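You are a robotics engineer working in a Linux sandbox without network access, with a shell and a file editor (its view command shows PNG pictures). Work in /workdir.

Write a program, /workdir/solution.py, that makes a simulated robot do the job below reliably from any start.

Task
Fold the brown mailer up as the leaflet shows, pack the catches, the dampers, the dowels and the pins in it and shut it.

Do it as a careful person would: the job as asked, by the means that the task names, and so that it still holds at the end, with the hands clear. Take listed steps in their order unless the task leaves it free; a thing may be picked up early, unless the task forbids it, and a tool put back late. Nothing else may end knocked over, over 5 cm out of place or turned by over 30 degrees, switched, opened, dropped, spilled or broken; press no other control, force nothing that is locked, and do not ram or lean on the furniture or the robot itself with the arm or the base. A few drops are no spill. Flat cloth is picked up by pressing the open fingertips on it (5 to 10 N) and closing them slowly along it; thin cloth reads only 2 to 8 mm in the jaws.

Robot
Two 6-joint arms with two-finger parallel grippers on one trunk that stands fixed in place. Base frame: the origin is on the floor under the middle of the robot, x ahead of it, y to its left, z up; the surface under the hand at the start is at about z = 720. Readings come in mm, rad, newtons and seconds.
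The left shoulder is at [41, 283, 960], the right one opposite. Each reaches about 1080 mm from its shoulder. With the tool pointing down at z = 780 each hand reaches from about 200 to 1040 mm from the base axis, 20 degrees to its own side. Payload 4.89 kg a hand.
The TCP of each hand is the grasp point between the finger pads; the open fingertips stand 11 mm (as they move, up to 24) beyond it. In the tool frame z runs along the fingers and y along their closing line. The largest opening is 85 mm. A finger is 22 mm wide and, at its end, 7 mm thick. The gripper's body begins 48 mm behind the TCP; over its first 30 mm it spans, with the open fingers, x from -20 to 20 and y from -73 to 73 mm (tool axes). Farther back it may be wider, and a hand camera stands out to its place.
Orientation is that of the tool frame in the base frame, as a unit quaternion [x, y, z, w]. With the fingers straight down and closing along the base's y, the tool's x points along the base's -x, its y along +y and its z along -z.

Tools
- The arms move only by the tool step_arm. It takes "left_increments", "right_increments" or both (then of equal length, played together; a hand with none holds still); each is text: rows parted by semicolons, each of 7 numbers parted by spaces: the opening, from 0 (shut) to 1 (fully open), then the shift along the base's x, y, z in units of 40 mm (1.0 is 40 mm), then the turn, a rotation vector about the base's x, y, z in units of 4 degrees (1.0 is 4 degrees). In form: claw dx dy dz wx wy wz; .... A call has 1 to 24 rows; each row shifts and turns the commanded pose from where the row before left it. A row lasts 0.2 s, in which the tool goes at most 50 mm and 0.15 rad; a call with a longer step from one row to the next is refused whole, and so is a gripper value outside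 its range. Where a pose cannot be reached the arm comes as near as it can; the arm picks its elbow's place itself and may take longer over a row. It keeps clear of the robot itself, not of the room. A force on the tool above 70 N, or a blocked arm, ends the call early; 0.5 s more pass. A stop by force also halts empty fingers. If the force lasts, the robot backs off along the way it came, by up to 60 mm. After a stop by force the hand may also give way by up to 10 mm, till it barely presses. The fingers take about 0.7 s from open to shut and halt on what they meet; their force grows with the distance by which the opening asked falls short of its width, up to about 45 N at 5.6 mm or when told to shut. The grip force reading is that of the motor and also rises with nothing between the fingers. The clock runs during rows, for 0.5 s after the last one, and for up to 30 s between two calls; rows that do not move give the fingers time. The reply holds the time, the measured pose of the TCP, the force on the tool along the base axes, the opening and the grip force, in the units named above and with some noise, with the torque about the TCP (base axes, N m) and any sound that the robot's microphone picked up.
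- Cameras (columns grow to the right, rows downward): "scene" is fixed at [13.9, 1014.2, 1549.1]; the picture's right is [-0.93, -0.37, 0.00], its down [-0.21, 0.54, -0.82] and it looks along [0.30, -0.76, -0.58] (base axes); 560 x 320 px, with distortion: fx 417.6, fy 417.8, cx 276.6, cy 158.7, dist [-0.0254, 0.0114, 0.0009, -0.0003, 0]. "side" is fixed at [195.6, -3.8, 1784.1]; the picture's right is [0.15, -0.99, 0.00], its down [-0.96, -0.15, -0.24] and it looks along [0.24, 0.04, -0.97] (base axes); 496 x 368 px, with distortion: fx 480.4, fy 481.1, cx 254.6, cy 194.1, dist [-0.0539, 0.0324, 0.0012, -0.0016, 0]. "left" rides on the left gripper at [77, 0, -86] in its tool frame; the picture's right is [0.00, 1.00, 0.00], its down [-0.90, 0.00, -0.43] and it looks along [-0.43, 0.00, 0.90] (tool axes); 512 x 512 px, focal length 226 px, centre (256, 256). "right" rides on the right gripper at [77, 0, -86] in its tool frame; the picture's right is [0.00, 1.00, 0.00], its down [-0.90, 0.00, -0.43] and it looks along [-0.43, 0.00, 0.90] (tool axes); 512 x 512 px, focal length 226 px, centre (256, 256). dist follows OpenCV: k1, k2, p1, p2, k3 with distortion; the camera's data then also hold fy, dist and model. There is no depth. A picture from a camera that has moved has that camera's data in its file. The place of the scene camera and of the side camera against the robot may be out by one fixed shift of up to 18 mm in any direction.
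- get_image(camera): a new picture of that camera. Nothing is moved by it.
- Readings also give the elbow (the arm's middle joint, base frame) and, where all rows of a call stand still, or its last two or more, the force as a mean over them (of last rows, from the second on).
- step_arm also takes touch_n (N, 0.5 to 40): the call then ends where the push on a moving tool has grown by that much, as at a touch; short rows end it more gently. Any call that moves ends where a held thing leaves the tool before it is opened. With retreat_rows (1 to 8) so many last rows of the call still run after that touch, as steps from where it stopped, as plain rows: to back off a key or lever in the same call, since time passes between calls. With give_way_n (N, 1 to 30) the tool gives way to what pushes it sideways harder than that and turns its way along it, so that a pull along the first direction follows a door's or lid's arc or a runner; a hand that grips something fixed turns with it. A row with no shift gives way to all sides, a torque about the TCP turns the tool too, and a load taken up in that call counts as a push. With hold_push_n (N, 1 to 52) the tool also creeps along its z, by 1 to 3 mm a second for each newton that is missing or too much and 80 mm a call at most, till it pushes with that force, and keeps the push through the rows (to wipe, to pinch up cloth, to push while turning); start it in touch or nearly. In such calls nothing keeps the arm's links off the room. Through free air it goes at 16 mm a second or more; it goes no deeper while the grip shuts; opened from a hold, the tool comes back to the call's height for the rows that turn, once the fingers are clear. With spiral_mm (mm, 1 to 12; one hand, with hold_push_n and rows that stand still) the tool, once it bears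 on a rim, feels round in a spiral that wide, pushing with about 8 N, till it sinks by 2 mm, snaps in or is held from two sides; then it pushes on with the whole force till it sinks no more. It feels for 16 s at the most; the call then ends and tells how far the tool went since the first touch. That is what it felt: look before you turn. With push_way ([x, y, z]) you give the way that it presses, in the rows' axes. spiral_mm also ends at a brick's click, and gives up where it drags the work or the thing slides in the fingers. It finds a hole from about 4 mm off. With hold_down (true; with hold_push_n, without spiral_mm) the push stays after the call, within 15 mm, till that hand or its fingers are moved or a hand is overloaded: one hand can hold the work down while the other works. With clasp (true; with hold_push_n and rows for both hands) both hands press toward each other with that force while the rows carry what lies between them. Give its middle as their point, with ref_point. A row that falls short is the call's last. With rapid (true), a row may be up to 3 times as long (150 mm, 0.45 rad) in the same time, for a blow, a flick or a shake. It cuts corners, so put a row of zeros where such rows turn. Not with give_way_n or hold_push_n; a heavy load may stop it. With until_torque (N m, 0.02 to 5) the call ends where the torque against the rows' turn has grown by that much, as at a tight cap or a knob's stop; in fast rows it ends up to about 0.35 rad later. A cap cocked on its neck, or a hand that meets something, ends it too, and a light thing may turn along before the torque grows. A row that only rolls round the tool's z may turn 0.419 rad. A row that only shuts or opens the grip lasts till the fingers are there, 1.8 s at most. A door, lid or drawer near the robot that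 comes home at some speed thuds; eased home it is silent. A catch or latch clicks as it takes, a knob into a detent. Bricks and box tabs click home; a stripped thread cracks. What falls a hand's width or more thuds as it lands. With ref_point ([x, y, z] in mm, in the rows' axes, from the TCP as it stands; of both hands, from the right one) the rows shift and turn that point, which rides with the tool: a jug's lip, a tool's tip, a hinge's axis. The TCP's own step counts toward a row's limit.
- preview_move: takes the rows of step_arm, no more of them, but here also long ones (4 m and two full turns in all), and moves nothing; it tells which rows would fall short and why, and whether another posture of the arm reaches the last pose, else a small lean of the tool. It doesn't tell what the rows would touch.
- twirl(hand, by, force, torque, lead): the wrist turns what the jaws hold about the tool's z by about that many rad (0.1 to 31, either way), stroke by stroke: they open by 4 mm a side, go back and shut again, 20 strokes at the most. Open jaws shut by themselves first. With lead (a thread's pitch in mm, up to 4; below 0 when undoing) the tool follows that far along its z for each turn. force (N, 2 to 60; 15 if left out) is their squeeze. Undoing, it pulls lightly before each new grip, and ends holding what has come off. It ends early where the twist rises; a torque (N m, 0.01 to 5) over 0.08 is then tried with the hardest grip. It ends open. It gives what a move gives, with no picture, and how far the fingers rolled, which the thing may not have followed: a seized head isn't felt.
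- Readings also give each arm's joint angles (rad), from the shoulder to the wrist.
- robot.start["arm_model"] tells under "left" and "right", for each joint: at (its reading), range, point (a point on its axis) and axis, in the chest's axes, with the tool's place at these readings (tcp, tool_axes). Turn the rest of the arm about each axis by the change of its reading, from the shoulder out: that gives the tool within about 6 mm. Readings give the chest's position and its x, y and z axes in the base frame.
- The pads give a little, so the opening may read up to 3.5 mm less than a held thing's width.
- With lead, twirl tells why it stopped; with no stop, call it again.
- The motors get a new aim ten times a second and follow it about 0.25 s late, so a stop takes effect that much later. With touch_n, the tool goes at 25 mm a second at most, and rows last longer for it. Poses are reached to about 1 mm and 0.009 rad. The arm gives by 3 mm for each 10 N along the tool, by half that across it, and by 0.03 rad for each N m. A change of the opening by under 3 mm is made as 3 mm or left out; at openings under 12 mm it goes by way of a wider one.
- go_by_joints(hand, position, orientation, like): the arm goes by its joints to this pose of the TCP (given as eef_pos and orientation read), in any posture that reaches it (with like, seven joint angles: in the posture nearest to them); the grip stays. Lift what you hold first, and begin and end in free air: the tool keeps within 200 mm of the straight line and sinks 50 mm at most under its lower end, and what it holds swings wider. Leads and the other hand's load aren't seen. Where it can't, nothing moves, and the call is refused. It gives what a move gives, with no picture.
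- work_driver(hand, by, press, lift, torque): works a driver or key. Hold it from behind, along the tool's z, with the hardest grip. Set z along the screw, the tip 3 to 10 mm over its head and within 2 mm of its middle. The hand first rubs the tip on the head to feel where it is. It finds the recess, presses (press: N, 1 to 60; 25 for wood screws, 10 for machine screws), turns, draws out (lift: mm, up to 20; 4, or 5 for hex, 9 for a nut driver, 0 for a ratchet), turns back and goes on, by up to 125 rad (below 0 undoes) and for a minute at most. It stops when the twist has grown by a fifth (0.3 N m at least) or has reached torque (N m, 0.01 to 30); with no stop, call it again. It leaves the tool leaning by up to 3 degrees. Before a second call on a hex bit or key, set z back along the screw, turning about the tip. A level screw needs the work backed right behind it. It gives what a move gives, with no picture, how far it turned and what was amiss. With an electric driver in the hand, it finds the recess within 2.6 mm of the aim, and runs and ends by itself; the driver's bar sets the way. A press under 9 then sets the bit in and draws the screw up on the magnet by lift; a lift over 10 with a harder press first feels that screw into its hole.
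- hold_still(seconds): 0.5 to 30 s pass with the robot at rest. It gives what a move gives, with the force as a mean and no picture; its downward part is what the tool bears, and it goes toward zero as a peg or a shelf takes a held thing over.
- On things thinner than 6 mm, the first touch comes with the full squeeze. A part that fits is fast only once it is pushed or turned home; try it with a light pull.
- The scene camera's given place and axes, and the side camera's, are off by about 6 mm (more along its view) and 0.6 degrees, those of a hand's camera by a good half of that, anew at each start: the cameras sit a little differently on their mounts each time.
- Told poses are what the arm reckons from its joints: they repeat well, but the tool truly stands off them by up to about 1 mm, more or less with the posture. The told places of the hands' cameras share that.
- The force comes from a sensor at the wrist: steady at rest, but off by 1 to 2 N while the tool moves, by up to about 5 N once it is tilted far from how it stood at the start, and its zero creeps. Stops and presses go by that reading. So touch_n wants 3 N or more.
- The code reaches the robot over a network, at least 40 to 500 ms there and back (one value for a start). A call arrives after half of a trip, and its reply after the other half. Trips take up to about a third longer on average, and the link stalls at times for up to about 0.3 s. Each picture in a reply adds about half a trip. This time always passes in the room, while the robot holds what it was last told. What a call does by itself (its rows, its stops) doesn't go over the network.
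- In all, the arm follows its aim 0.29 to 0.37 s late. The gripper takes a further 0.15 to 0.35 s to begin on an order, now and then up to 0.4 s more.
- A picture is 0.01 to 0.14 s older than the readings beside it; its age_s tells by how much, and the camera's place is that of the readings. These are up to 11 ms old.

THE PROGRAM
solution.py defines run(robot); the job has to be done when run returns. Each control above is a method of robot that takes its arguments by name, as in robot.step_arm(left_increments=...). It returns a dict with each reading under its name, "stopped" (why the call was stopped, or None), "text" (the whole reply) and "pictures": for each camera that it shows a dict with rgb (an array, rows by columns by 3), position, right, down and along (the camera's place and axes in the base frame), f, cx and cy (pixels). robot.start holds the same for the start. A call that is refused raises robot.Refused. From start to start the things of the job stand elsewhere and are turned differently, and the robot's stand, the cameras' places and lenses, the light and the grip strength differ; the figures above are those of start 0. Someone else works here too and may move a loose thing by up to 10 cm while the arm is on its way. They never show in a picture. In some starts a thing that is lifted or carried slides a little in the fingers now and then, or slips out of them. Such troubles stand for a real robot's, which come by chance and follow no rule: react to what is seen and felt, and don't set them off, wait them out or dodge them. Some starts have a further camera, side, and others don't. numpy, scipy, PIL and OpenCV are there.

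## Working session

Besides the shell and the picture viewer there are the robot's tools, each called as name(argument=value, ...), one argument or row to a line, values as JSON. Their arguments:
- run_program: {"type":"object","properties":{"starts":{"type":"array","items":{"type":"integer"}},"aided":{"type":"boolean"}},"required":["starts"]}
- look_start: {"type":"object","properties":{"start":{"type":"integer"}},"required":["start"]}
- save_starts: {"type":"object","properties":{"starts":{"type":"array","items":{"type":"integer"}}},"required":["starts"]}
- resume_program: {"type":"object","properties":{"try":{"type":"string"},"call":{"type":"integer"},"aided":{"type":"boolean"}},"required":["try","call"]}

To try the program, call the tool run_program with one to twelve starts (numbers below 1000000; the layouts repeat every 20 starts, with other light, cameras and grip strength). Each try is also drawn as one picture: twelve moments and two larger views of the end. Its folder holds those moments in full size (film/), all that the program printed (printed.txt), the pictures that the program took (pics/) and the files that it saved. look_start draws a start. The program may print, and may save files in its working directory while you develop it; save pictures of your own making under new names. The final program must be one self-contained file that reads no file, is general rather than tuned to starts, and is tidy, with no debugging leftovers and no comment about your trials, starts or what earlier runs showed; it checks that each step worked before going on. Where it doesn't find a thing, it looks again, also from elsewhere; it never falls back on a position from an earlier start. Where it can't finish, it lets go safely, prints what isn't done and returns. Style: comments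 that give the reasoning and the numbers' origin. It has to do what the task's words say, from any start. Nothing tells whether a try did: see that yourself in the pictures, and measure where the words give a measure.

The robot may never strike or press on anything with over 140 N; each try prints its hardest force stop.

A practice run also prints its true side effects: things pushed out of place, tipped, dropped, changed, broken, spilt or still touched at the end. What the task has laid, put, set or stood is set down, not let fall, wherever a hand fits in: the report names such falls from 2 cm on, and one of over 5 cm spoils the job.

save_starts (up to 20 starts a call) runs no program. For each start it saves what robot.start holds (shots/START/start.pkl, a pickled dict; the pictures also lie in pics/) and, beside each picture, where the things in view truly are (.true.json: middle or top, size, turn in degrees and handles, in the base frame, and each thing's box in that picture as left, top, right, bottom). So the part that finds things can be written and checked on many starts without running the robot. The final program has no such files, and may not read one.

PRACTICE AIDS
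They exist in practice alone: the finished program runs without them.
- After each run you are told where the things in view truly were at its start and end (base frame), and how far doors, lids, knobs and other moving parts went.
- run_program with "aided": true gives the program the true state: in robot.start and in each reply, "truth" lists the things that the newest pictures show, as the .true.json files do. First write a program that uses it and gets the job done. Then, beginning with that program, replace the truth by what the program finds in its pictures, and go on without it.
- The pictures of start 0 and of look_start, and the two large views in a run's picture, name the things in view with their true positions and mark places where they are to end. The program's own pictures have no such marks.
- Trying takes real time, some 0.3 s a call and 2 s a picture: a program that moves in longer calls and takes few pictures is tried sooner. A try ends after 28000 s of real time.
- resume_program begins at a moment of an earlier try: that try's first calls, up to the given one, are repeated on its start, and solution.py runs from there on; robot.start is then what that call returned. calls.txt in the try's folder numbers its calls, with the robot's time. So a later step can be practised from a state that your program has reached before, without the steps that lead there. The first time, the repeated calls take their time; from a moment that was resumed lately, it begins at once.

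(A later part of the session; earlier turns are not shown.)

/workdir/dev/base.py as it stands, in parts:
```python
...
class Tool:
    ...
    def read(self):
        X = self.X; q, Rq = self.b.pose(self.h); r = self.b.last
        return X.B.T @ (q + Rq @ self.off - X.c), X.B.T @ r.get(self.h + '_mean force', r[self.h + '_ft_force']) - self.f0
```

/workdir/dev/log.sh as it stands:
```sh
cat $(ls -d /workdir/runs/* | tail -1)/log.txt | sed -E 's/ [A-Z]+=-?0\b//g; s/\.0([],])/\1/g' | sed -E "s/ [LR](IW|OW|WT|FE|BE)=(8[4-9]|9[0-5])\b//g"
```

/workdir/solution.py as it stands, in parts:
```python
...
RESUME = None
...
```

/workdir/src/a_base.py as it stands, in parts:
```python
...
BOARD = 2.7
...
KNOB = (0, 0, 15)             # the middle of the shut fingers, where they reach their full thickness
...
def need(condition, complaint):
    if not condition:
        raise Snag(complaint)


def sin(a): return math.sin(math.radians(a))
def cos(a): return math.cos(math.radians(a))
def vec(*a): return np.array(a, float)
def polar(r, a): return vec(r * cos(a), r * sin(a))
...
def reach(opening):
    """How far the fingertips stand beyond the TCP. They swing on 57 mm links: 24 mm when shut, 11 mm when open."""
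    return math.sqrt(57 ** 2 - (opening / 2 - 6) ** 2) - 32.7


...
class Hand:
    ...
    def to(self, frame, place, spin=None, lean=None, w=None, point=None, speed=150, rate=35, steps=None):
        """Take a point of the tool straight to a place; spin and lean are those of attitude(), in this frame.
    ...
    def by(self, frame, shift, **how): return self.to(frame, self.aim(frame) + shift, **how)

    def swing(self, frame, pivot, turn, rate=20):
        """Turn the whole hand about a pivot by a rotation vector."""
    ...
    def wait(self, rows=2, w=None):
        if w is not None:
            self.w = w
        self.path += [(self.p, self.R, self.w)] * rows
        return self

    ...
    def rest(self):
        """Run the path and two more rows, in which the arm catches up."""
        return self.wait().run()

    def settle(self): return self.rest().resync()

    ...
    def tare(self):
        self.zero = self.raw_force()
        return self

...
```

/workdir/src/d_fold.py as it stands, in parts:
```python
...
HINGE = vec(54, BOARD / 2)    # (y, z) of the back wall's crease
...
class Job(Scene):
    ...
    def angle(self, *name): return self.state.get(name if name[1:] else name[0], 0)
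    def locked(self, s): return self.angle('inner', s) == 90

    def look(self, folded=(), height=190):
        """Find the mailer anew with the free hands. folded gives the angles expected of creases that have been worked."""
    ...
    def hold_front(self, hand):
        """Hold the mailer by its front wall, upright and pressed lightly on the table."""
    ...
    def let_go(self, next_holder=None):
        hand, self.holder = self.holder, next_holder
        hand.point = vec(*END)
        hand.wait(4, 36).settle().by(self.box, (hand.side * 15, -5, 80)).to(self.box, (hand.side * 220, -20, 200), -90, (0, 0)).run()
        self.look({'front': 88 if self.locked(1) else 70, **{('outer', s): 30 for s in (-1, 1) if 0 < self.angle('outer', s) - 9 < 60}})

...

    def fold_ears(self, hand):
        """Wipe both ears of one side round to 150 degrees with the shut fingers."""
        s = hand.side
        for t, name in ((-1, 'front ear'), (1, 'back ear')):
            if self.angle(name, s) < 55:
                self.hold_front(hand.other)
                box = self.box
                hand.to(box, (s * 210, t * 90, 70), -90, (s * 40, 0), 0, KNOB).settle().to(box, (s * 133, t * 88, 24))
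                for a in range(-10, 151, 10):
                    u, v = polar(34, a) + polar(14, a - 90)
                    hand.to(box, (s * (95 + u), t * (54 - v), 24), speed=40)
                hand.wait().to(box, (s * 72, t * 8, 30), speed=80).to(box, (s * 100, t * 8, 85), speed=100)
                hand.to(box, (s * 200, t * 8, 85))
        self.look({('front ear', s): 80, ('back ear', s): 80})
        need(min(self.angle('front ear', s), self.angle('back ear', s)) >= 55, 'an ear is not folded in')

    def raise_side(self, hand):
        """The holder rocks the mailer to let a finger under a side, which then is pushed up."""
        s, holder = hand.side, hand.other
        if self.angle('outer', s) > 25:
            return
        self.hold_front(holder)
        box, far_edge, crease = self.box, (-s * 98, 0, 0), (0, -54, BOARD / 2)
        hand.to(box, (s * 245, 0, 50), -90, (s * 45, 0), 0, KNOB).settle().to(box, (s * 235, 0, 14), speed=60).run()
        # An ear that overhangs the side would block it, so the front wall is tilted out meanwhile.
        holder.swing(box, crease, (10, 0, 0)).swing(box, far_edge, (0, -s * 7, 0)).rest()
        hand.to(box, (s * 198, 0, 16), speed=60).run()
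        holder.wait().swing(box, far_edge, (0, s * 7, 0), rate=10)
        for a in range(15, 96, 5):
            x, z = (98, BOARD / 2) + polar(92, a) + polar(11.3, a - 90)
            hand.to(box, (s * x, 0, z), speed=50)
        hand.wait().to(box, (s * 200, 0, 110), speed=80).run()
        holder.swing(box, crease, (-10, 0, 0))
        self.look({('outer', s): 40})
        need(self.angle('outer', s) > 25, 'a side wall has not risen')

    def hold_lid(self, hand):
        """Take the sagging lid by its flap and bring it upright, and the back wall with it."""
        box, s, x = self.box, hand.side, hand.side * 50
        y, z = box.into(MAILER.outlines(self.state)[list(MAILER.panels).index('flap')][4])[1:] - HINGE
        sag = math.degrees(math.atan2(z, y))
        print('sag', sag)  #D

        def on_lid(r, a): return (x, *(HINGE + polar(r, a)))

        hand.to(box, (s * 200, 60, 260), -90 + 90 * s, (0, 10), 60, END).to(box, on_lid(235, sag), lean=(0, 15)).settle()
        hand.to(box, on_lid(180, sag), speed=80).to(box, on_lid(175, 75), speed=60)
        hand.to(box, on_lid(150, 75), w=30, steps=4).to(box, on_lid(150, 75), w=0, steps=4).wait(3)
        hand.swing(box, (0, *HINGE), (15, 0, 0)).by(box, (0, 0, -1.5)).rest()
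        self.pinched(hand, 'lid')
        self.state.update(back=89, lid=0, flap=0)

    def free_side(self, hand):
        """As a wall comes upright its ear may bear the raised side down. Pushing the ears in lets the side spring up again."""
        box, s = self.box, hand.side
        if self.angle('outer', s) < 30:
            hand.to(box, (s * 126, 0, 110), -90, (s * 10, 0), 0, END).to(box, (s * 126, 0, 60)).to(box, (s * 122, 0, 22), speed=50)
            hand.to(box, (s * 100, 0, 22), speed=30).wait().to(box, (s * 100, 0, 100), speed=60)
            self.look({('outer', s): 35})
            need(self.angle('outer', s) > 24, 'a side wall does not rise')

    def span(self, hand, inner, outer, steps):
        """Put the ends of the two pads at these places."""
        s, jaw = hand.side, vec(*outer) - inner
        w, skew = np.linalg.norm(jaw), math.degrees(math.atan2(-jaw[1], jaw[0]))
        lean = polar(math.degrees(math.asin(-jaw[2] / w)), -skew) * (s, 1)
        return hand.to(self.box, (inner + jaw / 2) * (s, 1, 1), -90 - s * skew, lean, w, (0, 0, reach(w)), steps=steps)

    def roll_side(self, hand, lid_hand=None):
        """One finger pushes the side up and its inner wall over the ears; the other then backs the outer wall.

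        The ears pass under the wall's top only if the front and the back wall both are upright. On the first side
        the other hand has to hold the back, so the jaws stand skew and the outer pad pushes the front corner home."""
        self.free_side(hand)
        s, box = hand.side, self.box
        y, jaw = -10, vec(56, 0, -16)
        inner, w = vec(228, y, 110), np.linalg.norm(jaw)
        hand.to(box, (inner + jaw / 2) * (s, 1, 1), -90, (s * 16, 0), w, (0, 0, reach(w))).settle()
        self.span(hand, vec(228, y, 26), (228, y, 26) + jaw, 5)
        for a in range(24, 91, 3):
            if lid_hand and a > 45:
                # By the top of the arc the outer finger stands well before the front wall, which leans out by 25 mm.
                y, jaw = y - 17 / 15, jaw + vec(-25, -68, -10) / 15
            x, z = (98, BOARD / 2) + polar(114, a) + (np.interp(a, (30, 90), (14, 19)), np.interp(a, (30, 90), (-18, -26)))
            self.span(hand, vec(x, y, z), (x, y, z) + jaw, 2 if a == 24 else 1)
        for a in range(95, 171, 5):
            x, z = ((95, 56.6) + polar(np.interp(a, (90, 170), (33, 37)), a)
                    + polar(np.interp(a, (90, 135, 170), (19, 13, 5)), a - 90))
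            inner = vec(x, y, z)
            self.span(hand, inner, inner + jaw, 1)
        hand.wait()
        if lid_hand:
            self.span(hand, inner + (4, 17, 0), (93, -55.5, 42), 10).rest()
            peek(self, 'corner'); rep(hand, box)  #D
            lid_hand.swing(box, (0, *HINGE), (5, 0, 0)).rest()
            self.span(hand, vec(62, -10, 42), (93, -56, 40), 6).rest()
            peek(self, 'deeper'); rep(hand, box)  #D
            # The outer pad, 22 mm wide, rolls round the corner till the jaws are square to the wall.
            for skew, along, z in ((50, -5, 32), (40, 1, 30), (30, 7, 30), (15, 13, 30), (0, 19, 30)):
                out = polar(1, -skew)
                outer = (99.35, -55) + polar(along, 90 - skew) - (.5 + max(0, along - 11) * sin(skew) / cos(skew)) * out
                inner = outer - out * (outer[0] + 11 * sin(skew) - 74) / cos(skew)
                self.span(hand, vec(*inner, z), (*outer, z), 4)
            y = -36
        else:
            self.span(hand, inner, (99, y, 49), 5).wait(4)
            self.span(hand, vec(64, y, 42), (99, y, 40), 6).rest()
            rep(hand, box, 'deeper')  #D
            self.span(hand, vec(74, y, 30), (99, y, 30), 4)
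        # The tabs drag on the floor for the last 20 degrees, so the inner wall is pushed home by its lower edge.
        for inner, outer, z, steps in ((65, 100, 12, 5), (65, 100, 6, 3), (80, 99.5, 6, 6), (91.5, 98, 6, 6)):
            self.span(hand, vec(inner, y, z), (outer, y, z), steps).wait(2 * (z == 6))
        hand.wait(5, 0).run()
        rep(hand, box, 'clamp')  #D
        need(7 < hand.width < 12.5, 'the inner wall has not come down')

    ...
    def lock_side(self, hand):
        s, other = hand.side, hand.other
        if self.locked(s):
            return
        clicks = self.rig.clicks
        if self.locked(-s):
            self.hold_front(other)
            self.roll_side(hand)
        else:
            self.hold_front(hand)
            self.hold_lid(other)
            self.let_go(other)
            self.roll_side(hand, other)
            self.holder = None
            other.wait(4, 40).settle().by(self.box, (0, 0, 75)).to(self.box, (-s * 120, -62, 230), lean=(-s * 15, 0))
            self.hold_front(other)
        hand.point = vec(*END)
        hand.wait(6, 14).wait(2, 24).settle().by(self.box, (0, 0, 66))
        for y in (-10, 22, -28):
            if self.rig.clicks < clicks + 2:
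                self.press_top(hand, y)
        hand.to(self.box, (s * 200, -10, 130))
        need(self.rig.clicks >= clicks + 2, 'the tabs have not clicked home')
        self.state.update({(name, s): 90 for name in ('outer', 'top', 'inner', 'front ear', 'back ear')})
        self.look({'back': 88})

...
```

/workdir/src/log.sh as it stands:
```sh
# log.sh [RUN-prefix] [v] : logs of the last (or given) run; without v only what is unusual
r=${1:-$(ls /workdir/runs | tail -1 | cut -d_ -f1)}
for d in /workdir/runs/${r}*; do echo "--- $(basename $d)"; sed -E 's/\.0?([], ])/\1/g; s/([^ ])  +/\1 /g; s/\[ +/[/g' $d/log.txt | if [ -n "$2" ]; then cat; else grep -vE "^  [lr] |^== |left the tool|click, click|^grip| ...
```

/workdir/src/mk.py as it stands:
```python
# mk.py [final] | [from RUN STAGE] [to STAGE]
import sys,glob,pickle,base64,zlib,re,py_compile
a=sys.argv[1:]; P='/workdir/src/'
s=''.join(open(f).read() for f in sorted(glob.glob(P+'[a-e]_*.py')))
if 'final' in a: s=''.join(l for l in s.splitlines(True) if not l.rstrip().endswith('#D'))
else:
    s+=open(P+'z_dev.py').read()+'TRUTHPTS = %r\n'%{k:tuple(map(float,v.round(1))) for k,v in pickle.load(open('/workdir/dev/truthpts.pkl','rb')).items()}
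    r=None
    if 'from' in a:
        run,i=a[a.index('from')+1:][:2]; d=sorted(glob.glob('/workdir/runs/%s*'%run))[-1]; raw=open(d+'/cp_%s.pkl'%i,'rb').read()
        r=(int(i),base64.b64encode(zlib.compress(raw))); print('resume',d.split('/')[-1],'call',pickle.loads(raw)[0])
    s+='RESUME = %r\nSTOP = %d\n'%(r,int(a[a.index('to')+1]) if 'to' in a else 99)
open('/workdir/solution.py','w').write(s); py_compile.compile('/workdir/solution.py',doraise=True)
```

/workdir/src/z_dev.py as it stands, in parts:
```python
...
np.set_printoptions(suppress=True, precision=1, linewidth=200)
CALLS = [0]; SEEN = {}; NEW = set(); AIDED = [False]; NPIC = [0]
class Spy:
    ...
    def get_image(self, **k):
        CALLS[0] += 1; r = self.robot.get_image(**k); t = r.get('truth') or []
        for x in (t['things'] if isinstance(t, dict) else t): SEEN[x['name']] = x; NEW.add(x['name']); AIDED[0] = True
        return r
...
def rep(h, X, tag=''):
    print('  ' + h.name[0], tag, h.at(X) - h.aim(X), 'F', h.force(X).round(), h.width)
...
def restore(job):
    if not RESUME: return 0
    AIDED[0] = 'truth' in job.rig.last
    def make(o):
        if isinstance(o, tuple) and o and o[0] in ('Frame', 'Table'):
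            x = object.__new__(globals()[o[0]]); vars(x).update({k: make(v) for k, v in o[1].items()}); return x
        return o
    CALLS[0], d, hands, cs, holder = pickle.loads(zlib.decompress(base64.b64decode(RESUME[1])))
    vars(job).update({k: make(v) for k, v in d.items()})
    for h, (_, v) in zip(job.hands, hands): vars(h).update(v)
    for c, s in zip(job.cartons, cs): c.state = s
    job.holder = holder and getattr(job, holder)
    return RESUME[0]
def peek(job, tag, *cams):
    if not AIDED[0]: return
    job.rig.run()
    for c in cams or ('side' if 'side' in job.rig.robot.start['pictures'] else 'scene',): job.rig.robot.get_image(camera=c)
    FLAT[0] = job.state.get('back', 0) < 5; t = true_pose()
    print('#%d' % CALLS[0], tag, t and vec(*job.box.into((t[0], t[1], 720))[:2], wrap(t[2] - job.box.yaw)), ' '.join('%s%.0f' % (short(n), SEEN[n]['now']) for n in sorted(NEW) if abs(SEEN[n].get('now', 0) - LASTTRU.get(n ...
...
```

```bash
cd /workdir; for d in runs/055*; do echo "--- $d"; sed -n '/== 2/,$p' $d/log.txt | sed -E 's/\.0?([], ])/\1/g; s/([^ ])  +/\1 /g; s/\[ +/[/g' | cut -c1-170; done
```

```text
--- runs/055_start21
== 2 the back and front walls at call 33
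  l press [-0.6 1.2 7.7] F [0 -1 18] 0.0
  r table [1.3 1.7 1.2] F [1 -0 2] 60.4
  r edge [0.8 -1.2 0.7] F [-2 -7 2] 60.9
  r lifted [1 -3.3 0.9] F [1 -15 3] 62.1
  r floor [0.6 1.5 0.1] F [-3 -4 -2] 2.7
  r floor [0.9 1.3 1.8] F [1 1 6] 2.7
  r front wall [-0.4 0.3 -0.5] F [-0 -1 -0] 2.7
  r front wall [-1.1 0.5 1 ] F [-0 -1 4] 2.7
#60 look [535.6 -1.3 -90.5] ag 0.93 [-1 -1.3 -0.6] Ba57 | BW56 FW90
== 3 the left ears at call 60
#66 look [535.4 -0.7 -90.6] ag 0.96 [-1.5 -1.3 -0.5] Lfe80 Lbe80 | LBE72 LFE79
== 4 the right ears at call 66
#71 look [538.5 -2.6 -89.9] ag 0.96 [0.6 -0.5 0.1] Fr66 
  l front wall [0.7 -0.1 2.1] F [-1 -2 5] 2.7
#79 look [537.2 0.9 -89.7] ag 0.96 [0.2 -1.8 0.1] Rfe80 Rbe80 | BW58 RBE69 RFE77
== 5 raising the right side at call 79
#87 look [537.1 2.3 -89.8] ag 0.95 [-0.6 -1.8 0.1] Ro40 | RFE84 ROW38
== 6 raising the left side at call 87
#92 look [542 1.7 -90.8] ag 0.95 [0.4 -1 0.2] Fr67 
  r front wall [-0.3 -0.3 1.8] F [-1 -3 6] 2.7
#102 look [541.4 2.2 -91.3] ag 0.97 [-0.8 -1.8 -0.6] Lo39 | LFE84 LOW38 ROW34
== 7 locking the right side at call 102
sag 58.0
  l lid [0.9 0.9 1.4] F [-1 3 2] 3.2
#110 look [535.4 1.7 -91.3] ag 0.97 [0.2 -0.6 -0.4] Fr66 Ba85 Lo30 Ro28 | BW84 LFE79 LOW30 L6
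#113 look [535 2 -91.3] ag 0.98 [-0.2 -1 -0.4] Ro34 
#118 corner [0.5 13 0.7] FW72 L4 RBE89 RFE99 RIW14 ROW89 RWT66 TF-2
  r [-0.3 -0.2 0.2] F [-1 -4 0] 59.7
#121 deeper [-0.3 8 0.7] FW81 L6 RFE92 RIW54 RLW-2 RWT72
  r [-0.7 -0.3 1.3] F [1 -2 4] 55.9
  r clamp [-0.8 0.1 0.3] F [0 -1 3] 9.2
  l front wall [0.2 1.7 1.1] F [0 2 1] 2.7
  r top [-2.1 1.1 12.7] F [1 -3 29] 0.0
  r top [-1.8 0 15.1] F [1 -5 33] 0.0
  r top [-2.6 0.5 12.9] F [-2 -7 33] 0.0
SNAG locking the right side: the tabs have not clicked home.
#142 snag [-1.9 -0.1 0.3] BW62 FW90 LBE72 LOW16 RFE86 RIW66 RWT39
#149 look [540.7 3.3 -92.9] ag 0.59 [-0.3 -1.4 -0.9] Ba62 Lo19 Rbe37 Ro118 | RBE68 ROW51
#149 look [563.5 20.8 -65.4] ag 0.11 [-18.6 20.8 26.6] Ba32 Li115 Lo109 Lw25 Rbe9 Ro59 
SNAG locking the right side: the mailer is not where and as it should be.
#153 snag [-1.2 7 -0.7] 
#160 look [540.3 3.3 -92.9] ag 0.59 [-0.3 -1.7 -0.9] Ba60 Lbe70 Lo19 Rbe41 Ro118 
#160 look [563.4 22.2 -65.2] ag 0.12 [-19.9 20.8 26.8] Ba31 Li113 Fl11 Lo108 Lt9 Lw14 Ro60 
SNAG locking the right side: the mailer is not where and as it should be.
#164 snag [-1.2 7 -0.7] 
Not done: locking the right side
--- runs/055_start23
== 2 the back and front walls at call 51
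  l press [0.4 2.1 7.8] F [-2 -2 19] 0.0
  r table [0.5 -1.4 1.2] F [1 -1 1] 60.0
  r edge [0.1 -3 0.9] F [0 -7 1] 60.8
  r lifted [0.3 -5.8 2.3] F [3 -13 6] 61.6
  r floor [0.6 -1 0.7] F [-0 -1 2] 2.8
  r floor [0.1 -1 2.5] F [-0 2 4] 2.8
  r front wall [-0.4 0.1 0.3] F [0 -0 0] 2.8
  r front wall [-1 0.1 1.1] F [1 -0 4] 2.8
#83 look [452.1 -1 -90.5] ag 0.96 [-0.2 0.2 -0.6] Ba56 | BW57 FW90
== 3 the left ears at call 83
#89 look [452.6 -0.6 -90.4] ag 0.96 [-0.7 0.5 -0.3] Lfe80 Lbe80 | BW61 LBE73 LFE77
== 4 the right ears at call 89
#94 look [455.5 -1.2 -89.9] ag 0.97 [0.2 0.5 0.1] Fr67 
  l front wall [-0.1 0.3 1.7] F [1 -2 4] 2.8
#102 look [455 -1.3 -89.9] ag 0.99 [0.4 -1 -0 ] Rfe80 Rbe80 | BW57 RBE72 RFE80
== 5 raising the right side at call 102
#110 look [455.1 -0.2 -89.6] ag 0.98 [-0.3 -1 -0 ] Ro41 | RFE85 ROW39
== 6 raising the left side at call 110
#115 look [458.4 0.3 -90.3] ag 0.98 [-0.3 0.4 -0.3] Fr67 
  r front wall [-0.7 0.6 1.7] F [-0 -1 6] 2.8
#125 look [457.5 -1.4 -90.7] ag 0.96 [-0 -1.3 -0.4] Lo39 | LFE84 LOW37
== 7 locking the right side at call 125
sag 58.5
  l lid [0.4 0.6 1.4] F [3 1 3] 3.2
#133 look [453.3 -0.4 -91 ] ag 0.98 [-0.3 0.3 -0.6] Fr66 Ba87 Lo32 | BW86 LBE77 LFE77 LOW32 L4
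#138 corner [0.6 5.6 0.6] FW81 RBE89 RFE89 RIW12 ROW89 RWT67 TF-2
  r [-0.9 -0.7 0.3] F [0 -3 3] 60.0
#141 deeper [-0 4.6 0.5] FW84 RIW33 RWT92
  r [-0.6 -0.5 0.9] F [2 -2 4] 54.8
  r clamp [-0.6 -0.4 -0.7] F [2 -1 0] 9.2
  l front wall [-0.5 0.4 0.6] F [1 0 2] 2.8
NOTE #150 ['heard: click, click']
  r top [-1.5 0.3 8.1] F [1 -2 22] 0.0
#153 look [452.4 1.1 -90.5] ag 0.86 [-0.2 -1.5 0.2] | FW90 LBE73 LOW14 L1 RIW92
== 8 locking the left side at call 153
#158 look [453.7 1.2 -91 ] ag 0.93 [-0.2 -0.3 -0 ] Lo19 | RWT87
  r front wall [-0.1 0.1 1.4] F [-0 -0 1] 2.8
#163 look [453.2 1 -91.1] ag 0.96 [-0 0.1 -0.3] Lo24 
  l deeper [-2.2 0.9 5.1] F [-4 -3 15] 38.0
  l clamp [6.1 1.8 11 ] F [18 -4 27] 35.2
SNAG locking the left side: the inner wall has not come down.
#173 snag [-3 0.9 0.3] LBE89 LFE89 LIW65 LOW89 LWT96
#180 look [453.7 1 -91.2] ag 0.77 [-0.1 0.2 -0.4] Lo117 | LBE84 LIW37 LOW49 LWT55
  r front wall [-0.6 0.1 0.4] F [-0 -1 2] 2.8
  l deeper [3.1 1.1 8.8] F [5 -5 24] 37.2
  l clamp [2 1.1 4.4] F [6 -2 14] 87.6
SNAG locking the left side: the inner wall has not come down.
#192 snag [-2 0.4 0.4] LBE86 LFE87 LIW58 LOW60 LWT61
#199 look [453.1 1.2 -91.1] ag 0.77 [-0.3 -0.1 -0.3] Lfe59 Lbe59 | LIW41 LOW49 LWT55
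  r front wall [-0.3 -0.4 0.4] F [0 -1 2] 2.8
  l deeper [-1.8 1.6 13.6] F [-8 -6 39] 36.4
NOTE #206 ['r7 (left hand): the force on the tool passed its limit at 75 N (the readings are from after the stop)]
SNAG locking the left side: stopped in row 7 (left hand): the force on the tool passed its limit at 75 N (the readings are from after the stop); the commanded pose is now
#210 snag [3.3 0.1 -0.9] LIW12 LOW54 LWT98
Not done: locking the left side
--- runs/055_start27
== 2 the back and front walls at call 66
  l press [0.5 1.5 9.6] F [0 -0 18] 0.0
  r table [-0.3 0.2 1.6] F [1 0 4] 60.7
  r edge [-0.8 -1.9 0.6] F [-1 -8 3] 62.3
  r lifted [-1 -4.1 1.1] F [3 -12 3] 63.7
  r floor [-0.8 0.5 -0.9] F [2 0 -1] 2.8
  r floor [-1 1.6 0.1] F [2 -1 6] 2.8
  r front wall [0.1 0.8 -0.1] F [-0 -0 -0] 2.8
  r front wall [0.3 0.3 0.4] F [0 -0 1] 2.8
#95 look [587.7 -3.8 -90.4] ag 0.95 [-0.7 -0.1 -0.1] Ba58 | BW58 FW90
== 3 the left ears at call 95
#101 look [587.6 -3.5 -90.2] ag 0.96 [-0.5 -0.3 -0.3] Lfe80 Lbe80 | BW61 LBE73 LFE77
== 4 the right ears at call 101
#106 look [591 -4 -89.9] ag 0.99 [0 1 0.1] Fr67 
  l front wall [-0.3 -0.3 2.1] F [-0 -2 4] 3.2
#114 look [590.8 -2.8 -89.9] ag 0.97 [-0.3 -0.2 -0 ] Ba56 Rfe80 Rbe80 | BW55 RBE73 RFE77
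== 5 raising the right side at call 114
#122 look [591.6 -2.5 -89.4] ag 0.97 [-0.6 -0.1 0.3] Ro40 | RFE84 ROW37
== 6 raising the left side at call 122
#127 look [596.6 -2.8 -90.4] ag 0.96 [-0.2 0.6 -0.4] Fr67 
  r front wall [0 -1.2 1.6] F [0 -2 3] 3.2
#137 look [596.9 -4.1 -91 ] ag 0.96 [-0.3 0.1 -0.3] Lo36 | LFE84 LOW37
== 7 locking the right side at call 137
sag 57.0
  l lid [-0.2 0.7 1.7] F [-3 0 3] 3.2
#145 look [596.8 -3.6 -90.8] ag 0.98 [-1.1 0.8 -0.4] Fr67 Ba87 Lo30 | BW86 LBE78 LFE77 LOW32 L4
NOTE #149 ['r11 (right hand): the held thing left the tool]
#151 corner [0.6 8.2 0.7] FW77 RBE90 RFE98 RIW13 ROW90 RWT66 TF-3
  r [0.2 -0.4 0.4] F [2 -2 -0] 59.6
#154 deeper [0.2 6.2 0.8] FW82 L8 RFE89 RIW50 ROW88 RWT79
  r [-0 -0.2 0.6] F [3 -4 4] 55.7
NOTE #155 ['r5 (right hand): the held thing left the tool]
  r clamp [-0.2 0.1 -0.8] F [2 -1 -1] 9.7
  l front wall [-0 1.1 0.8] F [1 0 2] 3.2
NOTE #163 ['heard: click, click']
  r top [-0.7 -0.2 8.8] F [-1 -5 21] 0.0
#166 look [596.7 -2.8 -90.4] ag 0.89 [-0.3 -0.3 0.6] | FW90 LBE73 LOW17 L0 RIW94
== 8 locking the left side at call 166
#171 look [598.3 -3 -91 ] ag 0.95 [0 1.3 0 ] Lo18 | RWT86
  r front wall [-0 0 0.3] F [0 -1 2] 2.8
#176 look [599.1 -1.7 -91 ] ag 0.95 [-0.7 0.2 -0.2] 
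SNAG locking the left side: a side wall does not rise.
#180 snag [0.7 -0.2 0.2] 
#187 look [599.4 -2.2 -90.8] ag 0.95 [0.2 1.4 0.2] 
  r front wall [0.4 0.3 1.1] F [0 -1 2] 2.8
#192 look [601.1 -2.3 -91.2] ag 0.95 [-0.7 1.1 -0.1] 
SNAG locking the left side: a side wall does not rise.
#196 snag [0.7 -1.1 0.1] 
#203 look [600.8 -2.3 -91.1] ag 0.96 [-0.7 0.8 -0.1] 
  r front wall [-0.4 -0.1 0.9] F [-0 -1 2] 2.8
#208 look [601.2 -2.1 -91 ] ag 0.93 [-0.6 0.3 -0.2] 
SNAG locking the left side: a side wall does not rise.
#212 snag [0.6 -0.3 0.2] 
Not done: locking the left side
--- runs/055_start34
== 2 the back and front walls at call 70
  l press [1.1 2.3 6.7] F [0 -1 19] 0.0
  r table [0 -0.6 1.3] F [1 -0 1] 60.5
  r edge [0.7 -2.2 0.6] F [0 -8 -0] 61.4
  r lifted [0.6 -4.7 2.2] F [-0 -11 4] 62.4
  r floor [1.2 0.1 0.5] F [2 -0 1] 3.2
  r floor [0.3 -0.4 2.5] F [2 -1 5] 2.9
  r front wall [-0.2 -0.3 0.4] F [0 -0 -1] 2.9
  r front wall [-0.3 -0.5 0.7] F [1 0 0] 2.9
#101 look [450.2 0 -90.1] ag 0.90 [-0.5 -1.1 -0.6] Ba56 | BW59 FW86
== 3 the left ears at call 101
#107 look [451.3 0.5 -90 ] ag 0.93 [-1.2 -0.1 -0.5] Lfe80 Lbe80 | LBE72 LFE78
== 4 the right ears at call 107
#112 look [455.3 -1.2 -89.6] ag 0.94 [0.2 1.3 0.4] Fr65 
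  l front wall [0.2 -0.5 2.2] F [-0 -2 5] 2.9
#120 look [455.7 -0.5 -89.4] ag 0.97 [0.8 0.6 0.2] Rfe80 Rbe80 | FW90 RFE77
== 5 raising the right side at call 120
#128 look [456.3 -0.4 -89.2] ag 0.96 [1 0.3 0.1] Ro39 | RFE84 ROW37
== 6 raising the left side at call 128
#133 look [460.9 0.3 -90.4] ag 0.94 [0.7 0.9 -0.4] Fr65 | RBE72
  r front wall [-0.1 -0.1 1.4] F [1 -1 3] 3.5
#143 look [461.7 0.3 -90.6] ag 0.96 [-0.1 0.6 -0.3] Lo40 | LFE85 LOW38
== 7 locking the right side at call 143
sag 61.0
  l lid [-0.3 0.5 2.3] F [0 0 2] 3.2
#151 look [458.3 0.8 -90.7] ag 0.95 [-0.1 1.4 -0.2] Fr65 Ba86 Lo31 | BW85 LBE76 LFE77 LOW31 L4
#156 corner [0.7 4.7 0.8] FW80 RBE89 RFE90 RIW13 ROW89 RWT66
  r [0.1 -1 0.1] F [0 -2 3] 60.5
#159 deeper [-0.2 4.6 0.3] FW82 RIW42 RWT84
  r [-0.2 -0.9 0.7] F [3 -3 4] 56.3
  r clamp [-0.4 -0.7 0.1] F [1 -2 2] 9.3
  l front wall [-0.1 1.1 0.8] F [-1 -1 1] 2.9
NOTE #168 ['heard: click, click']
  r top [-0.7 0.2 7.8] F [1 -4 23] 0.0
#171 look [459.6 1.2 -90.2] ag 0.92 [0.6 0.6 0.8] | FW90 LBE72 LOW15 L0 RIW93
== 8 locking the left side at call 171
#176 look [460.6 1 -90.7] ag 0.97 [1 1.6 0.3] Lo20 
  r front wall [0.6 -0.2 1.3] F [-0 -1 4] 2.9
#181 look [461.5 1 -91.1] ag 0.93 [1 0.5 -0 ] 
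  l deeper [0 1 1.1] F [-1 1 5] 36.5
  l clamp [-0 0.5 -1.1] F [-1 -1 0] 3.2
SNAG locking the left side: the inner wall has not come down.
#191 snag [-0.5 -1.3 0.4] LFE91 LIW-0 LOW20 LWT-1
#198 look [461.9 1 -90.9] ag 0.95 [1 1.9 0.1] Lo19 
  r front wall [0 -0.5 0.4] F [-0 -0 1] 2.9
#203 look [463 1.7 -90.8] ag 0.93 [0.3 1 0.3] Lt-8 | LFE80
SNAG locking the left side: a side wall does not rise.
#207 snag [-0.3 -1 -0.3] 
#214 look [463 1.1 -90.7] ag 0.95 [0.9 1 0.3] 
  r front wall [0.2 -0.1 0.8] F [-0 -1 3] 2.9
#219 look [464.5 1.7 -90.8] ag 0.94 [0.5 1.5 -0.2] Lt-8 
SNAG locking the left side: a side wall does not rise.
#223 snag [-0.5 -1.5 0.2] 
Not done: locking the left side
```

```bash
cd /workdir; ls runs/055_start23/pics | tail -40 | tr '\n' ' '; ls dev; sed -n 160,175p runs/055_start23/calls.txt | cut -c1-200
```

```text
192_right.json 192_right.png 197_left.json 197_left.png 198_right.json 198_right.png 203_left.json 203_left.png 213_left.json 213_left.png 214_right.json 214_right.png 215_scene.json 215_scene.png 216_side.json 216_side.png 222_left.json 222_left.png 223_right.json 223_right.png 234_left.json 234_left.png 235_right.json 235_right.png 236_scene.json 236_scene.png 237_side.json 237_side.png 243_left.json 243_left.png 244_right.json 244_right.png 253_left.json 253_left.png 254_right.json 254_right.png 255_scene.json 255_scene.png 256_side.json 256_side.png base.py
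col.py
dbg.py
e1.py
e2.py
e3.py
e4.py
e5.py
e6.py
e7.py
geo.py
lay.py
lib.py
log.sh
main.py
mk.sh
off.py
ops.py
ortho.py
see.py
see2.py
t1.py
t2.py
t3.py
t4.py
t5.py
t6.py
truthpts.pkl
v.py
160 469.1 s step_arm
161 474.9 s step_arm
162 477.4 s step_arm
163 477.7 s get_image
164 480.4 s step_arm
165 486.1 s step_arm
166 492.7 s step_arm
167 496.9 s step_arm
168 512.2 s step_arm
169 539.4 s step_arm
170 539.7 s get_image
171 540.2 s get_image
172 540.7 s get_image
173 541.2 s get_image
174 549.9 s step_arm
175 553.9 s step_arm
```

```bash
cd /workdir; cat dev/v.py | head -30; python3 - <<'E'
from PIL import Image
d='runs/055_start23/pics/'
ims=[Image.open(d+n) for n in ('213_left.png','214_right.png')]
s=Image.open(d+'216_side.png').crop((150,90,400,300)).resize((610,512),Image.LANCZOS)
W=Image.new('RGB',(512*2+610,512)); W.paste(ims[0],(0,0)); W.paste(ims[1],(512,0)); W.paste(s,(1024,0)); W.save('/tmp/v1.png')
E
```

```text
import cv2,sys,glob,numpy as np
# v.py run file[:x0,y0,x1,y1] ... -> /tmp/v.png, each tile 400 high
d=sorted(glob.glob('/workdir/runs/%s*'%sys.argv[1]))[-1]; T=[]
import os; H=int(os.environ.get('H',400)); N=int(os.environ.get('N',3))
for a in sys.argv[2:]:
    n,_,c=a.partition(':'); im=cv2.imread(sorted(glob.glob(d+'/pics/%s*.png'%n))[0])
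    if c: x0,y0,x1,y1=map(int,c.split(',')); im=im[y0:y1,x0:x1]
    T.append(cv2.resize(im,(int(im.shape[1]*H/im.shape[0]),H),interpolation=cv2.INTER_CUBIC))
rows=[np.hstack(T[i:i+N]) for i in range(0,len(T),N)]; W=max(r.shape[1] for r in rows)
cv2.imwrite('/tmp/v.png',np.vstack([np.pad(r,((0,0),(0,W-r.shape[1]),(0,0))) for r in rows]))
```

View /tmp/v1.png

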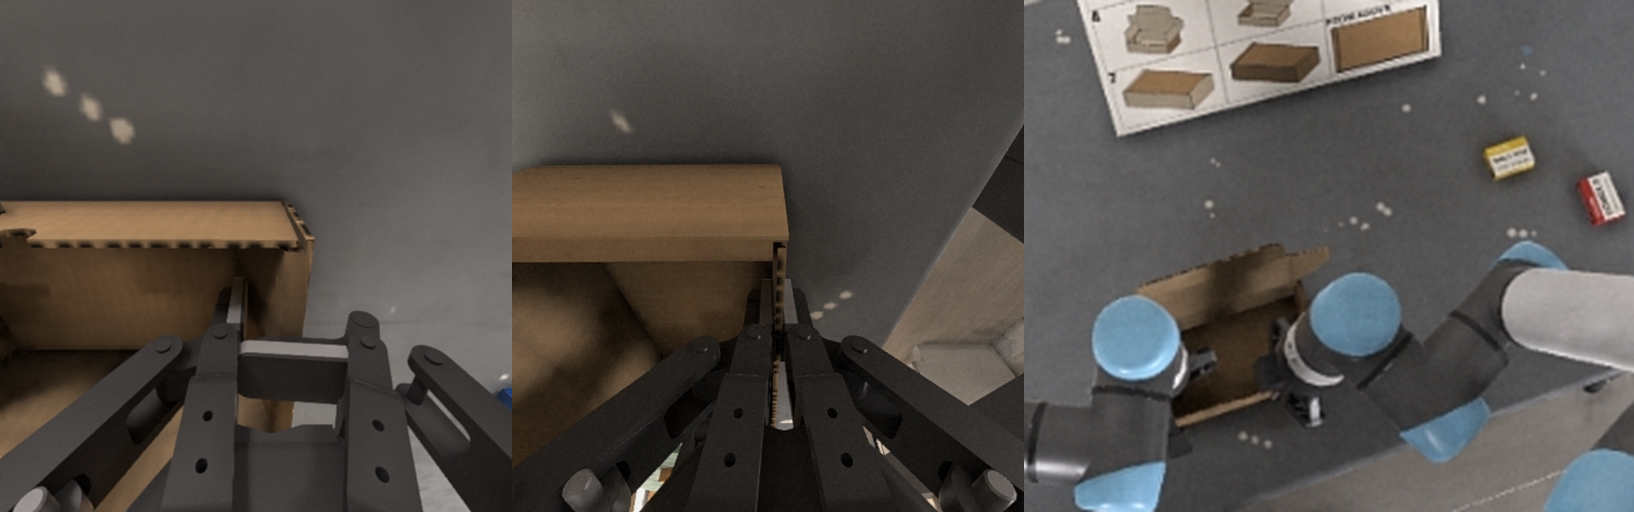

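```bash
cd /workdir
python3 - <<'E'
import re
p='/workdir/src/d_fold.py'; s=open(p).read()
a=s.index("    def fold_ears"); b=s.index("    def raise_side")
s=s[:a]+'''    def fold_ears(self, hand):
        """Wipe both ears of one side round to about 157 degrees with the shut fingers, so that they stay at 85.

        An ear that stood out farther would overhang the side and bear it down."""
        s = hand.side
        for t, name in ((-1, 'front ear'), (1, 'back ear')):
            if self.angle(name, s) < 55:
                self.hold_front(hand.other)
                box, wall = self.box, 90 if t < 0 else self.angle('back')
                hand.to(box, (s * 210, t * 90, 70), -90, (s * 40, 0), 0, KNOB).settle().to(box, (s * 133, t * 88, 24))
                for a in np.linspace(-10, 165, 19):
                    u, v = polar(34, a) + polar(14, a - 90)
                    hand.to(box, (s * (95 + u), t * (54 + (20 * cos(wall) - v) / sin(wall)), 24), speed=40)
                hand.wait()
                hand.wait(); peek(self, 'ear'); rep(hand, box)  #D
                hand.to(box, (s * 72, t * 8, 30), speed=80).to(box, (s * 100, t * 8, 85), speed=100)
                hand.to(box, (s * 200, t * 8, 85))
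        self.look({('front ear', s): 85, ('back ear', s): 85})
        need(min(self.angle('front ear', s), self.angle('back ear', s)) >= 55, 'an ear is not folded in')

'''+s[b:]
open(p,'w').write(s)
E
python3 src/mk.py from 055_start34 3 to 7
```

```text
resume 055_start34 call 101
```

resume_program(
  try="055_start34",
  call=101,
  aided=true,
)

```text
start 34: the program ran to its end; ended at 407 s after 50 calls; force stops 0; side effects: wr box front is still touched; picture: runs/056_start34/film.png
truly, at the start (base frame, mm): brown mailer middle [490.0, 51.0, 721.0], turned 32.0 degrees; catches middle [653.0, 255.0, 729.0], turned -97.0 degrees; brown mailer inside top [488.0, 55.0, 723.0], turned 32.0 degrees; dampers middle [553.0, 401.0, 729.0], turned 102.0 degrees; dowels middle [391.0, -332.0, 729.0], turned -75.0 degrees; pins middle [543.0, -248.0, 729.0], turned -6.0 degrees; brown mailer front wall middle [533.0, -18.0, 721.0], turned to 0.0 degrees (shut 90.0, open 0.0); mailer leaflet middle [844.0, -22.0, 853.0], turned -90.0 degrees; brown mailer right front ear middle [633.0, 46.0, 721.0], turned to -0.0 degrees (shut 90.0, open 0.0); brown mailer left front ear middle [432.0, -79.0, 721.0], turned to -0.0 degrees (shut 90.0, open 0.0); brown mailer right outer wall middle [597.0, 118.0, 721.0], turned to -0.0 degrees (shut 90.0, open 0.0); brown mailer left outer wall middle [383.0, -15.0, 721.0], turned to -0.0 degrees (shut 90.0, open 0.0); brown mailer right inner wall middle [649.0, 150.0, 721.0], turned to 0.0 degrees (shut 90.0, open 0.0); brown mailer right wall top middle [624.0, 134.0, 721.0], turned to 0.0 degrees (shut 90.0, open 0.0); brown mailer left wall top middle [357.0, -31.0, 721.0], turned to 0.0 degrees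 (shut 90.0, open 0.0); brown mailer right lid wing middle [496.0, 246.0, 721.0], turned to 0.0 degrees (shut 90.0, open 0.0)
truly, at the end (base frame, mm): brown mailer middle [462.0, -1.0, 722.0], turned -90.0 degrees; catches middle [678.0, 267.0, 729.0], turned -90.0 degrees; brown mailer inside top [466.0, -1.0, 723.0], turned -90.0 degrees; dampers middle [553.0, 401.0, 729.0], turned 102.0 degrees; dowels middle [477.0, -413.0, 729.0], turned -90.0 degrees; pins middle [595.0, -313.0, 729.0], turned -90.0 degrees; brown mailer front wall middle [408.0, -1.0, 749.0], turned to 89.6 degrees (shut 90.0, open 0.0); brown mailer right front ear middle [431.0, -95.0, 748.0], turned to 91.6 degrees (shut 90.0, open 0.0); brown mailer right outer wall middle [462.0, -120.0, 739.0], turned to 40.5 degrees (shut 90.0, open 0.0); brown mailer right back ear middle [509.0, -96.0, 756.0], turned to 90.7 degrees (shut 90.0, open 0.0); brown mailer right wall top middle [462.0, -144.0, 760.0], turned to 1.2 degrees (shut 90.0, open 0.0); brown mailer back wall middle [531.0, -1.0, 745.0], turned to 58.8 degrees (shut 90.0, open 0.0); brown mailer left front ear middle [432.0, 93.0, 748.0], turned to 92.8 degrees (shut 90.0, open 0.0); brown mailer right inner wall middle [461.0, -166.0, 780.0], turned to 1.3 degrees (shut 90.0, open 0.0); brown mailer left lid wing middle [573.0, 106.0, 814.0], turned to 0.2 degrees (shut 90.0, open 0.0); brown mailer left back ear middle [510.0, 93.0, 756.0], turned to 91.0 degrees (shut 90.0, open 0.0)
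truly, parts that move: brown mailer front wall turns from 90 (shut) to 0 (open) degrees: 0 at the start, -0.4 to 105.4 on the way, 89.6 at the end; brown mailer right front ear turns from 90 (shut) to 0 (open) degrees: -0 at the start, -0 to 164.2 on the way, 91.6 at the end; brown mailer left front ear turns from 90 (shut) to 0 (open) degrees: -0 at the start, -0 to 166 on the way, 92.8 at the end; brown mailer right outer wall turns from 90 (shut) to 0 (open) degrees: -0 at the start, -0.2 to 41.8 on the way, 40.5 at the end; brown mailer left outer wall turns from 90 (shut) to 0 (open) degrees: -0 at the start, -0.2 to 40.9 on the way, 40.7 at the end; brown mailer right inner wall turns from 90 (shut) to 0 (open) degrees: 0 at the start, 0 to 1.5 on the way, 1.3 at the end; brown mailer right wall top turns from 90 (shut) to 0 (open) degrees: 0 at the start, 0 to 1.8 on the way, 1.2 at the end; brown mailer left wall top turns from 90 (shut) to 0 (open) degrees: 0 at the start, 0 to 1.7 on the way, 1.2 at the end
```

```bash
cd /workdir; sh src/log.sh "" v
```

```text
--- 056_start34
== 3 the left ears at call 101
#105 ear [0.9 0.9 0.5] BW59 FW86 LFE166
  l [-0.7 0.3 0.4] F [-1 0 -1] 0.0
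#109 ear [1.2 1.8 0.3] LBE163 LFE93
  l [-0.6 0 -0.3] F [-1 -1 0] 0.0
#111 look [451.1 0.4 -90.1] ag 0.93 [-1 -0.2 -0.5] Ba56 Lfe85 Lbe85 | LBE91
== 4 the right ears at call 111
#116 look [455.5 -1.1 -89.6] ag 0.96 [0.1 1.5 0.4] Fr65 
  l front wall [-0.2 0 2 ] F [-1 -2 5] 2.9
#122 ear [-1.8 -0.3 -0.1] FW90 RFE164
  r [-0.3 0.5 0 ] F [0 0 1] 0.0
#126 ear [-2.4 0.5 0.3] RBE163 RFE92
  r [-0.2 0.5 0.4] F [-0 -2 1] 0.0
#128 look [455.6 -0 -89.2] ag 0.97 [0.9 -0.2 0.3] Rfe85 Rbe85 | RBE91
== 5 raising the right side at call 128
#136 look [456.1 0.4 -89.2] ag 0.96 [0.3 0.1 0.1] Ro42 
== 6 raising the left side at call 136
#141 look [461.4 0.2 -90.2] ag 0.97 [0.8 1.4 -0.2] Fr65 | ROW41
  r front wall [-0.1 -0.3 1.8] F [0 -1 6] 2.9
#151 look [462.7 -1.3 -90.5] ag 0.96 [0.3 0.7 -0.5] Lo44 
== 7 locking the right side at call 151
```

```bash
cd /workdir; python3 - <<'E'
p='/workdir/src/d_fold.py'; s=open(p).read()
s=s.replace("np.linspace(-10, 165, 19)","range(-10, 161, 10)").replace("so that they stay at 85.","so that they stay at 87.").replace("{('front ear', s): 85, ('back ear', s): 85}","{('front ear', s): 87, ('back ear', s): 87}")
s=s.replace("                hand.wait(); peek(self, 'ear'); rep(hand, box)  #D\n","")
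s=s.replace("                hand.wait()\n                hand.to(box, (s * 72, t * 8, 30)","                hand.wait().to(box, (s * 72, t * 8, 30)")
# raise_side
s=s.replace("""        if self.angle('outer', s) > 25:
            return
        self.hold_front(holder)
        box, far_edge, crease = self.box, (-s * 98, 0, 0), (0, -54, BOARD / 2)""","""        if self.angle('outer', s) > 31:
            return
        self.hold_front(holder)
        box, far_edge = self.box, (-s * 98, 0, 0)""")
s=s.replace("""        # An ear that overhangs the side would block it, so the front wall is tilted out meanwhile.
        holder.swing(box, crease, (10, 0, 0)).swing(box, far_edge, (0, -s * 7, 0)).rest()""","""        holder.swing(box, far_edge, (0, -s * 7, 0)).rest()""")
s=s.replace("""        holder.swing(box, crease, (-10, 0, 0))
        self.look({('outer', s): 40})
        need(self.angle('outer', s) > 25,""","""        self.look({('outer', s): 40})
        need(self.angle('outer', s) > 31,""")
s=s.replace("hand.swing(box, (0, *HINGE), (15, 0, 0)).by(box, (0, 0, -1.5)).rest()","hand.swing(box, (0, *HINGE), (15, 0, 0)).rest().tare().by(box, (0, 0, -4), speed=6).rest()")
a=s.index("    def free_side"); b=s.index("    def span")
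s=s[:a]+s[b:]
a=s.index("        self.free_side(hand)\n"); b=s.index("            # The outer pad, 22 mm wide")
s=s[:a]+'''        s, box = hand.side, self.box
        need(self.angle('outer', s) > 28, 'the side has sunk')
        y, jaw = -10, vec(56, 0, -16)
        inner, w = vec(228, y, 110), np.linalg.norm(jaw)
        hand.to(box, (inner + jaw / 2) * (s, 1, 1), -90, (s * 16, 0), w, (0, 0, reach(w))).settle()
        self.span(hand, vec(228, y, 26), (228, y, 26) + jaw, 5)
        for a in range(24, 91, 3):
            if a > 45:
                # By the top of the arc the outer finger is well clear of the front wall, which leans out by 25 mm, or the side.
                y, jaw = (y - 17 / 15, jaw + vec(-45, -65, -20) / 15) if lid_hand else (y, jaw + vec(14, 0, -10) / 15)
            x, z = (98, BOARD / 2) + polar(114, a) + (np.interp(a, (30, 90), (14, 19)), np.interp(a, (30, 90), (-18, -26)))
            self.span(hand, vec(x, y, z), (x, y, z) + jaw, 2 if a == 24 else 1)
        for a in range(95, 136 if lid_hand else 171, 5):
            x, z = (95, 56.6) + polar(np.interp(a, (90, 135, 170), (33, 30, 37)), a) + polar(np.interp(a, (90, 135, 170), (19, 12, 5)), a - 90)
            inner = vec(x, y, z)
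            self.span(hand, inner, inner + jaw, 1)
        hand.wait()
        if lid_hand:
            ALL = 'side', 'scene', 'left', 'right'  #D
            peek(self, 'up', *ALL); rep(hand, box)  #D
            self.span(hand, inner + (0, 19, 0), (91, -56, 46), 10).rest()
            peek(self, 'corner', *ALL); rep(hand, box); rep(lid_hand, box)  #D
            self.span(hand, vec(70, 0, 66), (92.4, -57, 44), 8).rest()
            peek(self, 'over', *ALL); rep(hand, box)  #D
            self.span(hand, vec(64, -4, 42), (92.6, -57.5, 40), 6).rest()
            peek(self, 'deeper', *ALL); rep(hand, box)  #D
'''+s[b:]
s=s.replace("        rep(hand, box, 'clamp')  #D\n","        rep(hand, box, 'clamp'); peek(self, 'clamp', 'side', 'scene', 'left', 'right')  #D\n")
s=s.replace("        clicks = self.rig.clicks\n        if self.locked(-s):","        self.raise_side(hand)\n        clicks = self.rig.clicks\n        if self.locked(-s):")
s=s.replace("""**{('outer', s): 30 for s in (-1, 1) if 0 < self.angle('outer', s) - 9 < 60}})""","})").replace("else 70, })","else 68})")
open(p,'w').write(s)
p='/workdir/src/z_dev.py'; s=open(p).read()
s=s.replace("""    for c in cams or ('side' if 'side' in job.rig.robot.start['pictures'] else 'scene',): job.rig.robot.get_image(camera=c)""","""    for c in cams or ('side', 'scene'):
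        if c != 'side' or SIDE[0]: job.rig.robot.get_image(camera=c)""")
s=s.replace("CALLS = [0];","SIDE = [True]; CALLS = [0];").replace("""    if not RESUME: return 0
""","""    if not RESUME: SIDE[0] = 'side' in job.rig.last['pictures']; return 0
    try: job.rig.robot.robot.get_image(camera='side'); CALLS_EXTRA = 1
    except job.rig.robot.Refused: SIDE[0] = False; CALLS_EXTRA = 0
""").replace("    vars(job).update({k: make(v) for k, v in d.items()})\n","    vars(job).update({k: make(v) for k, v in d.items()}); CALLS[0] += CALLS_EXTRA\n")
open(p,'w').write(s)
E
python3 src/mk.py from 056_start34 7 to 9
```

```text
resume 056_start34 call 151
```

resume_program(
  try="056_start34",
  call=151,
  aided=true,
)

```text
start 34: the program ran to its end; ended at 586 s after 71 calls; force stops 0; side effects: wr box front is still touched; picture: runs/057_start34/film.png
truly, at the start (base frame, mm): brown mailer middle [490.0, 51.0, 721.0], turned 32.0 degrees; catches middle [653.0, 255.0, 729.0], turned -97.0 degrees; brown mailer inside top [488.0, 55.0, 723.0], turned 32.0 degrees; dampers middle [553.0, 401.0, 729.0], turned 102.0 degrees; dowels middle [391.0, -332.0, 729.0], turned -75.0 degrees; pins middle [543.0, -248.0, 729.0], turned -6.0 degrees; brown mailer front wall middle [533.0, -18.0, 721.0], turned to 0.0 degrees (shut 90.0, open 0.0); mailer leaflet middle [844.0, -22.0, 853.0], turned -90.0 degrees; brown mailer right front ear middle [633.0, 46.0, 721.0], turned to -0.0 degrees (shut 90.0, open 0.0); brown mailer left front ear middle [432.0, -79.0, 721.0], turned to -0.0 degrees (shut 90.0, open 0.0); brown mailer right outer wall middle [597.0, 118.0, 721.0], turned to -0.0 degrees (shut 90.0, open 0.0); brown mailer left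 outer wall middle [383.0, -15.0, 721.0], turned to -0.0 degrees (shut 90.0, open 0.0); brown mailer right inner wall middle [649.0, 150.0, 721.0], turned to 0.0 degrees (shut 90.0, open 0.0); brown mailer right wall top middle [624.0, 134.0, 721.0], turned to 0.0 degrees (shut 90.0, open 0.0); brown mailer left wall top middle [357.0, -31.0, 721.0], turned to 0.0 degrees (shut 90.0, open 0.0); brown mailer right lid wing middle [496.0, 246.0, 721.0], turned to 0.0 degrees (shut 90.0, open 0.0)
truly, at the end (base frame, mm): brown mailer middle [464.0, 0.0, 722.0], turned -90.0 degrees; catches middle [678.0, 267.0, 729.0], turned -90.0 degrees; brown mailer inside top [468.0, 0.0, 723.0], turned -90.0 degrees; dampers middle [553.0, 401.0, 729.0], turned 102.0 degrees; dowels middle [477.0, -413.0, 729.0], turned -90.0 degrees; pins middle [595.0, -313.0, 729.0], turned -90.0 degrees; brown mailer front wall middle [410.0, 1.0, 749.0], turned to 90.2 degrees (shut 90.0, open 0.0); brown mailer right inner wall middle [463.0, -91.0, 750.0], turned to 91.8 degrees (shut 90.0, open 0.0); brown mailer right wall top middle [463.0, -95.0, 777.0], turned to 87.4 degrees (shut 90.0, open 0.0); brown mailer right outer wall middle [463.0, -98.0, 749.0], turned to 89.5 degrees (shut 90.0, open 0.0); brown mailer right back ear middle [494.0, -95.0, 748.0], turned to 89.5 degrees (shut 90.0, open 0.0); brown mailer back wall middle [518.0, 0.0, 749.0], turned to 89.4 degrees (shut 90.0, open 0.0); brown mailer lid middle [519.0, 0.0, 829.0], turned to 0.7 degrees (shut 90.0, open 0.0); brown mailer right lid wing middle [518.0, -107.0, 830.0], turned to 0.1 degrees (shut 90.0, open 0.0); brown mailer left inner wall middle [465.0, 92.0, 750.0], turned to 89.3 degrees (shut 90.0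, open 0.0); brown mailer left lid wing middle [519.0, 107.0, 830.0], turned to 0.2 degrees (shut 90.0, open 0.0)
truly, parts that move: brown mailer front wall turns from 90 (shut) to 0 (open) degrees: 0 at the start, 0 to 90.4 on the way, 90.2 at the end; brown mailer right front ear turns from 90 (shut) to 0 (open) degrees: -0 at the start, -0 to 164.2 on the way, 89.5 at the end; brown mailer left front ear turns from 90 (shut) to 0 (open) degrees: -0 at the start, -0 to 166 on the way, 89.5 at the end; brown mailer right outer wall turns from 90 (shut) to 0 (open) degrees: -0 at the start, -0 to 90.6 on the way, 89.5 at the end; brown mailer left outer wall turns from 90 (shut) to 0 (open) degrees: -0 at the start, -0 to 90.5 on the way, 89.5 at the end; brown mailer right inner wall turns from 90 (shut) to 0 (open) degrees: 0 at the start, 0 to 108.4 on the way, 91.8 at the end; brown mailer right wall top turns from 90 (shut) to 0 (open) degrees: 0 at the start, 0 to 99.2 on the way, 87.4 at the end; brown mailer left wall top turns from 90 (shut) to 0 (open) degrees: 0 at the start, 0 to 99.2 on the way, 90 at the end
```

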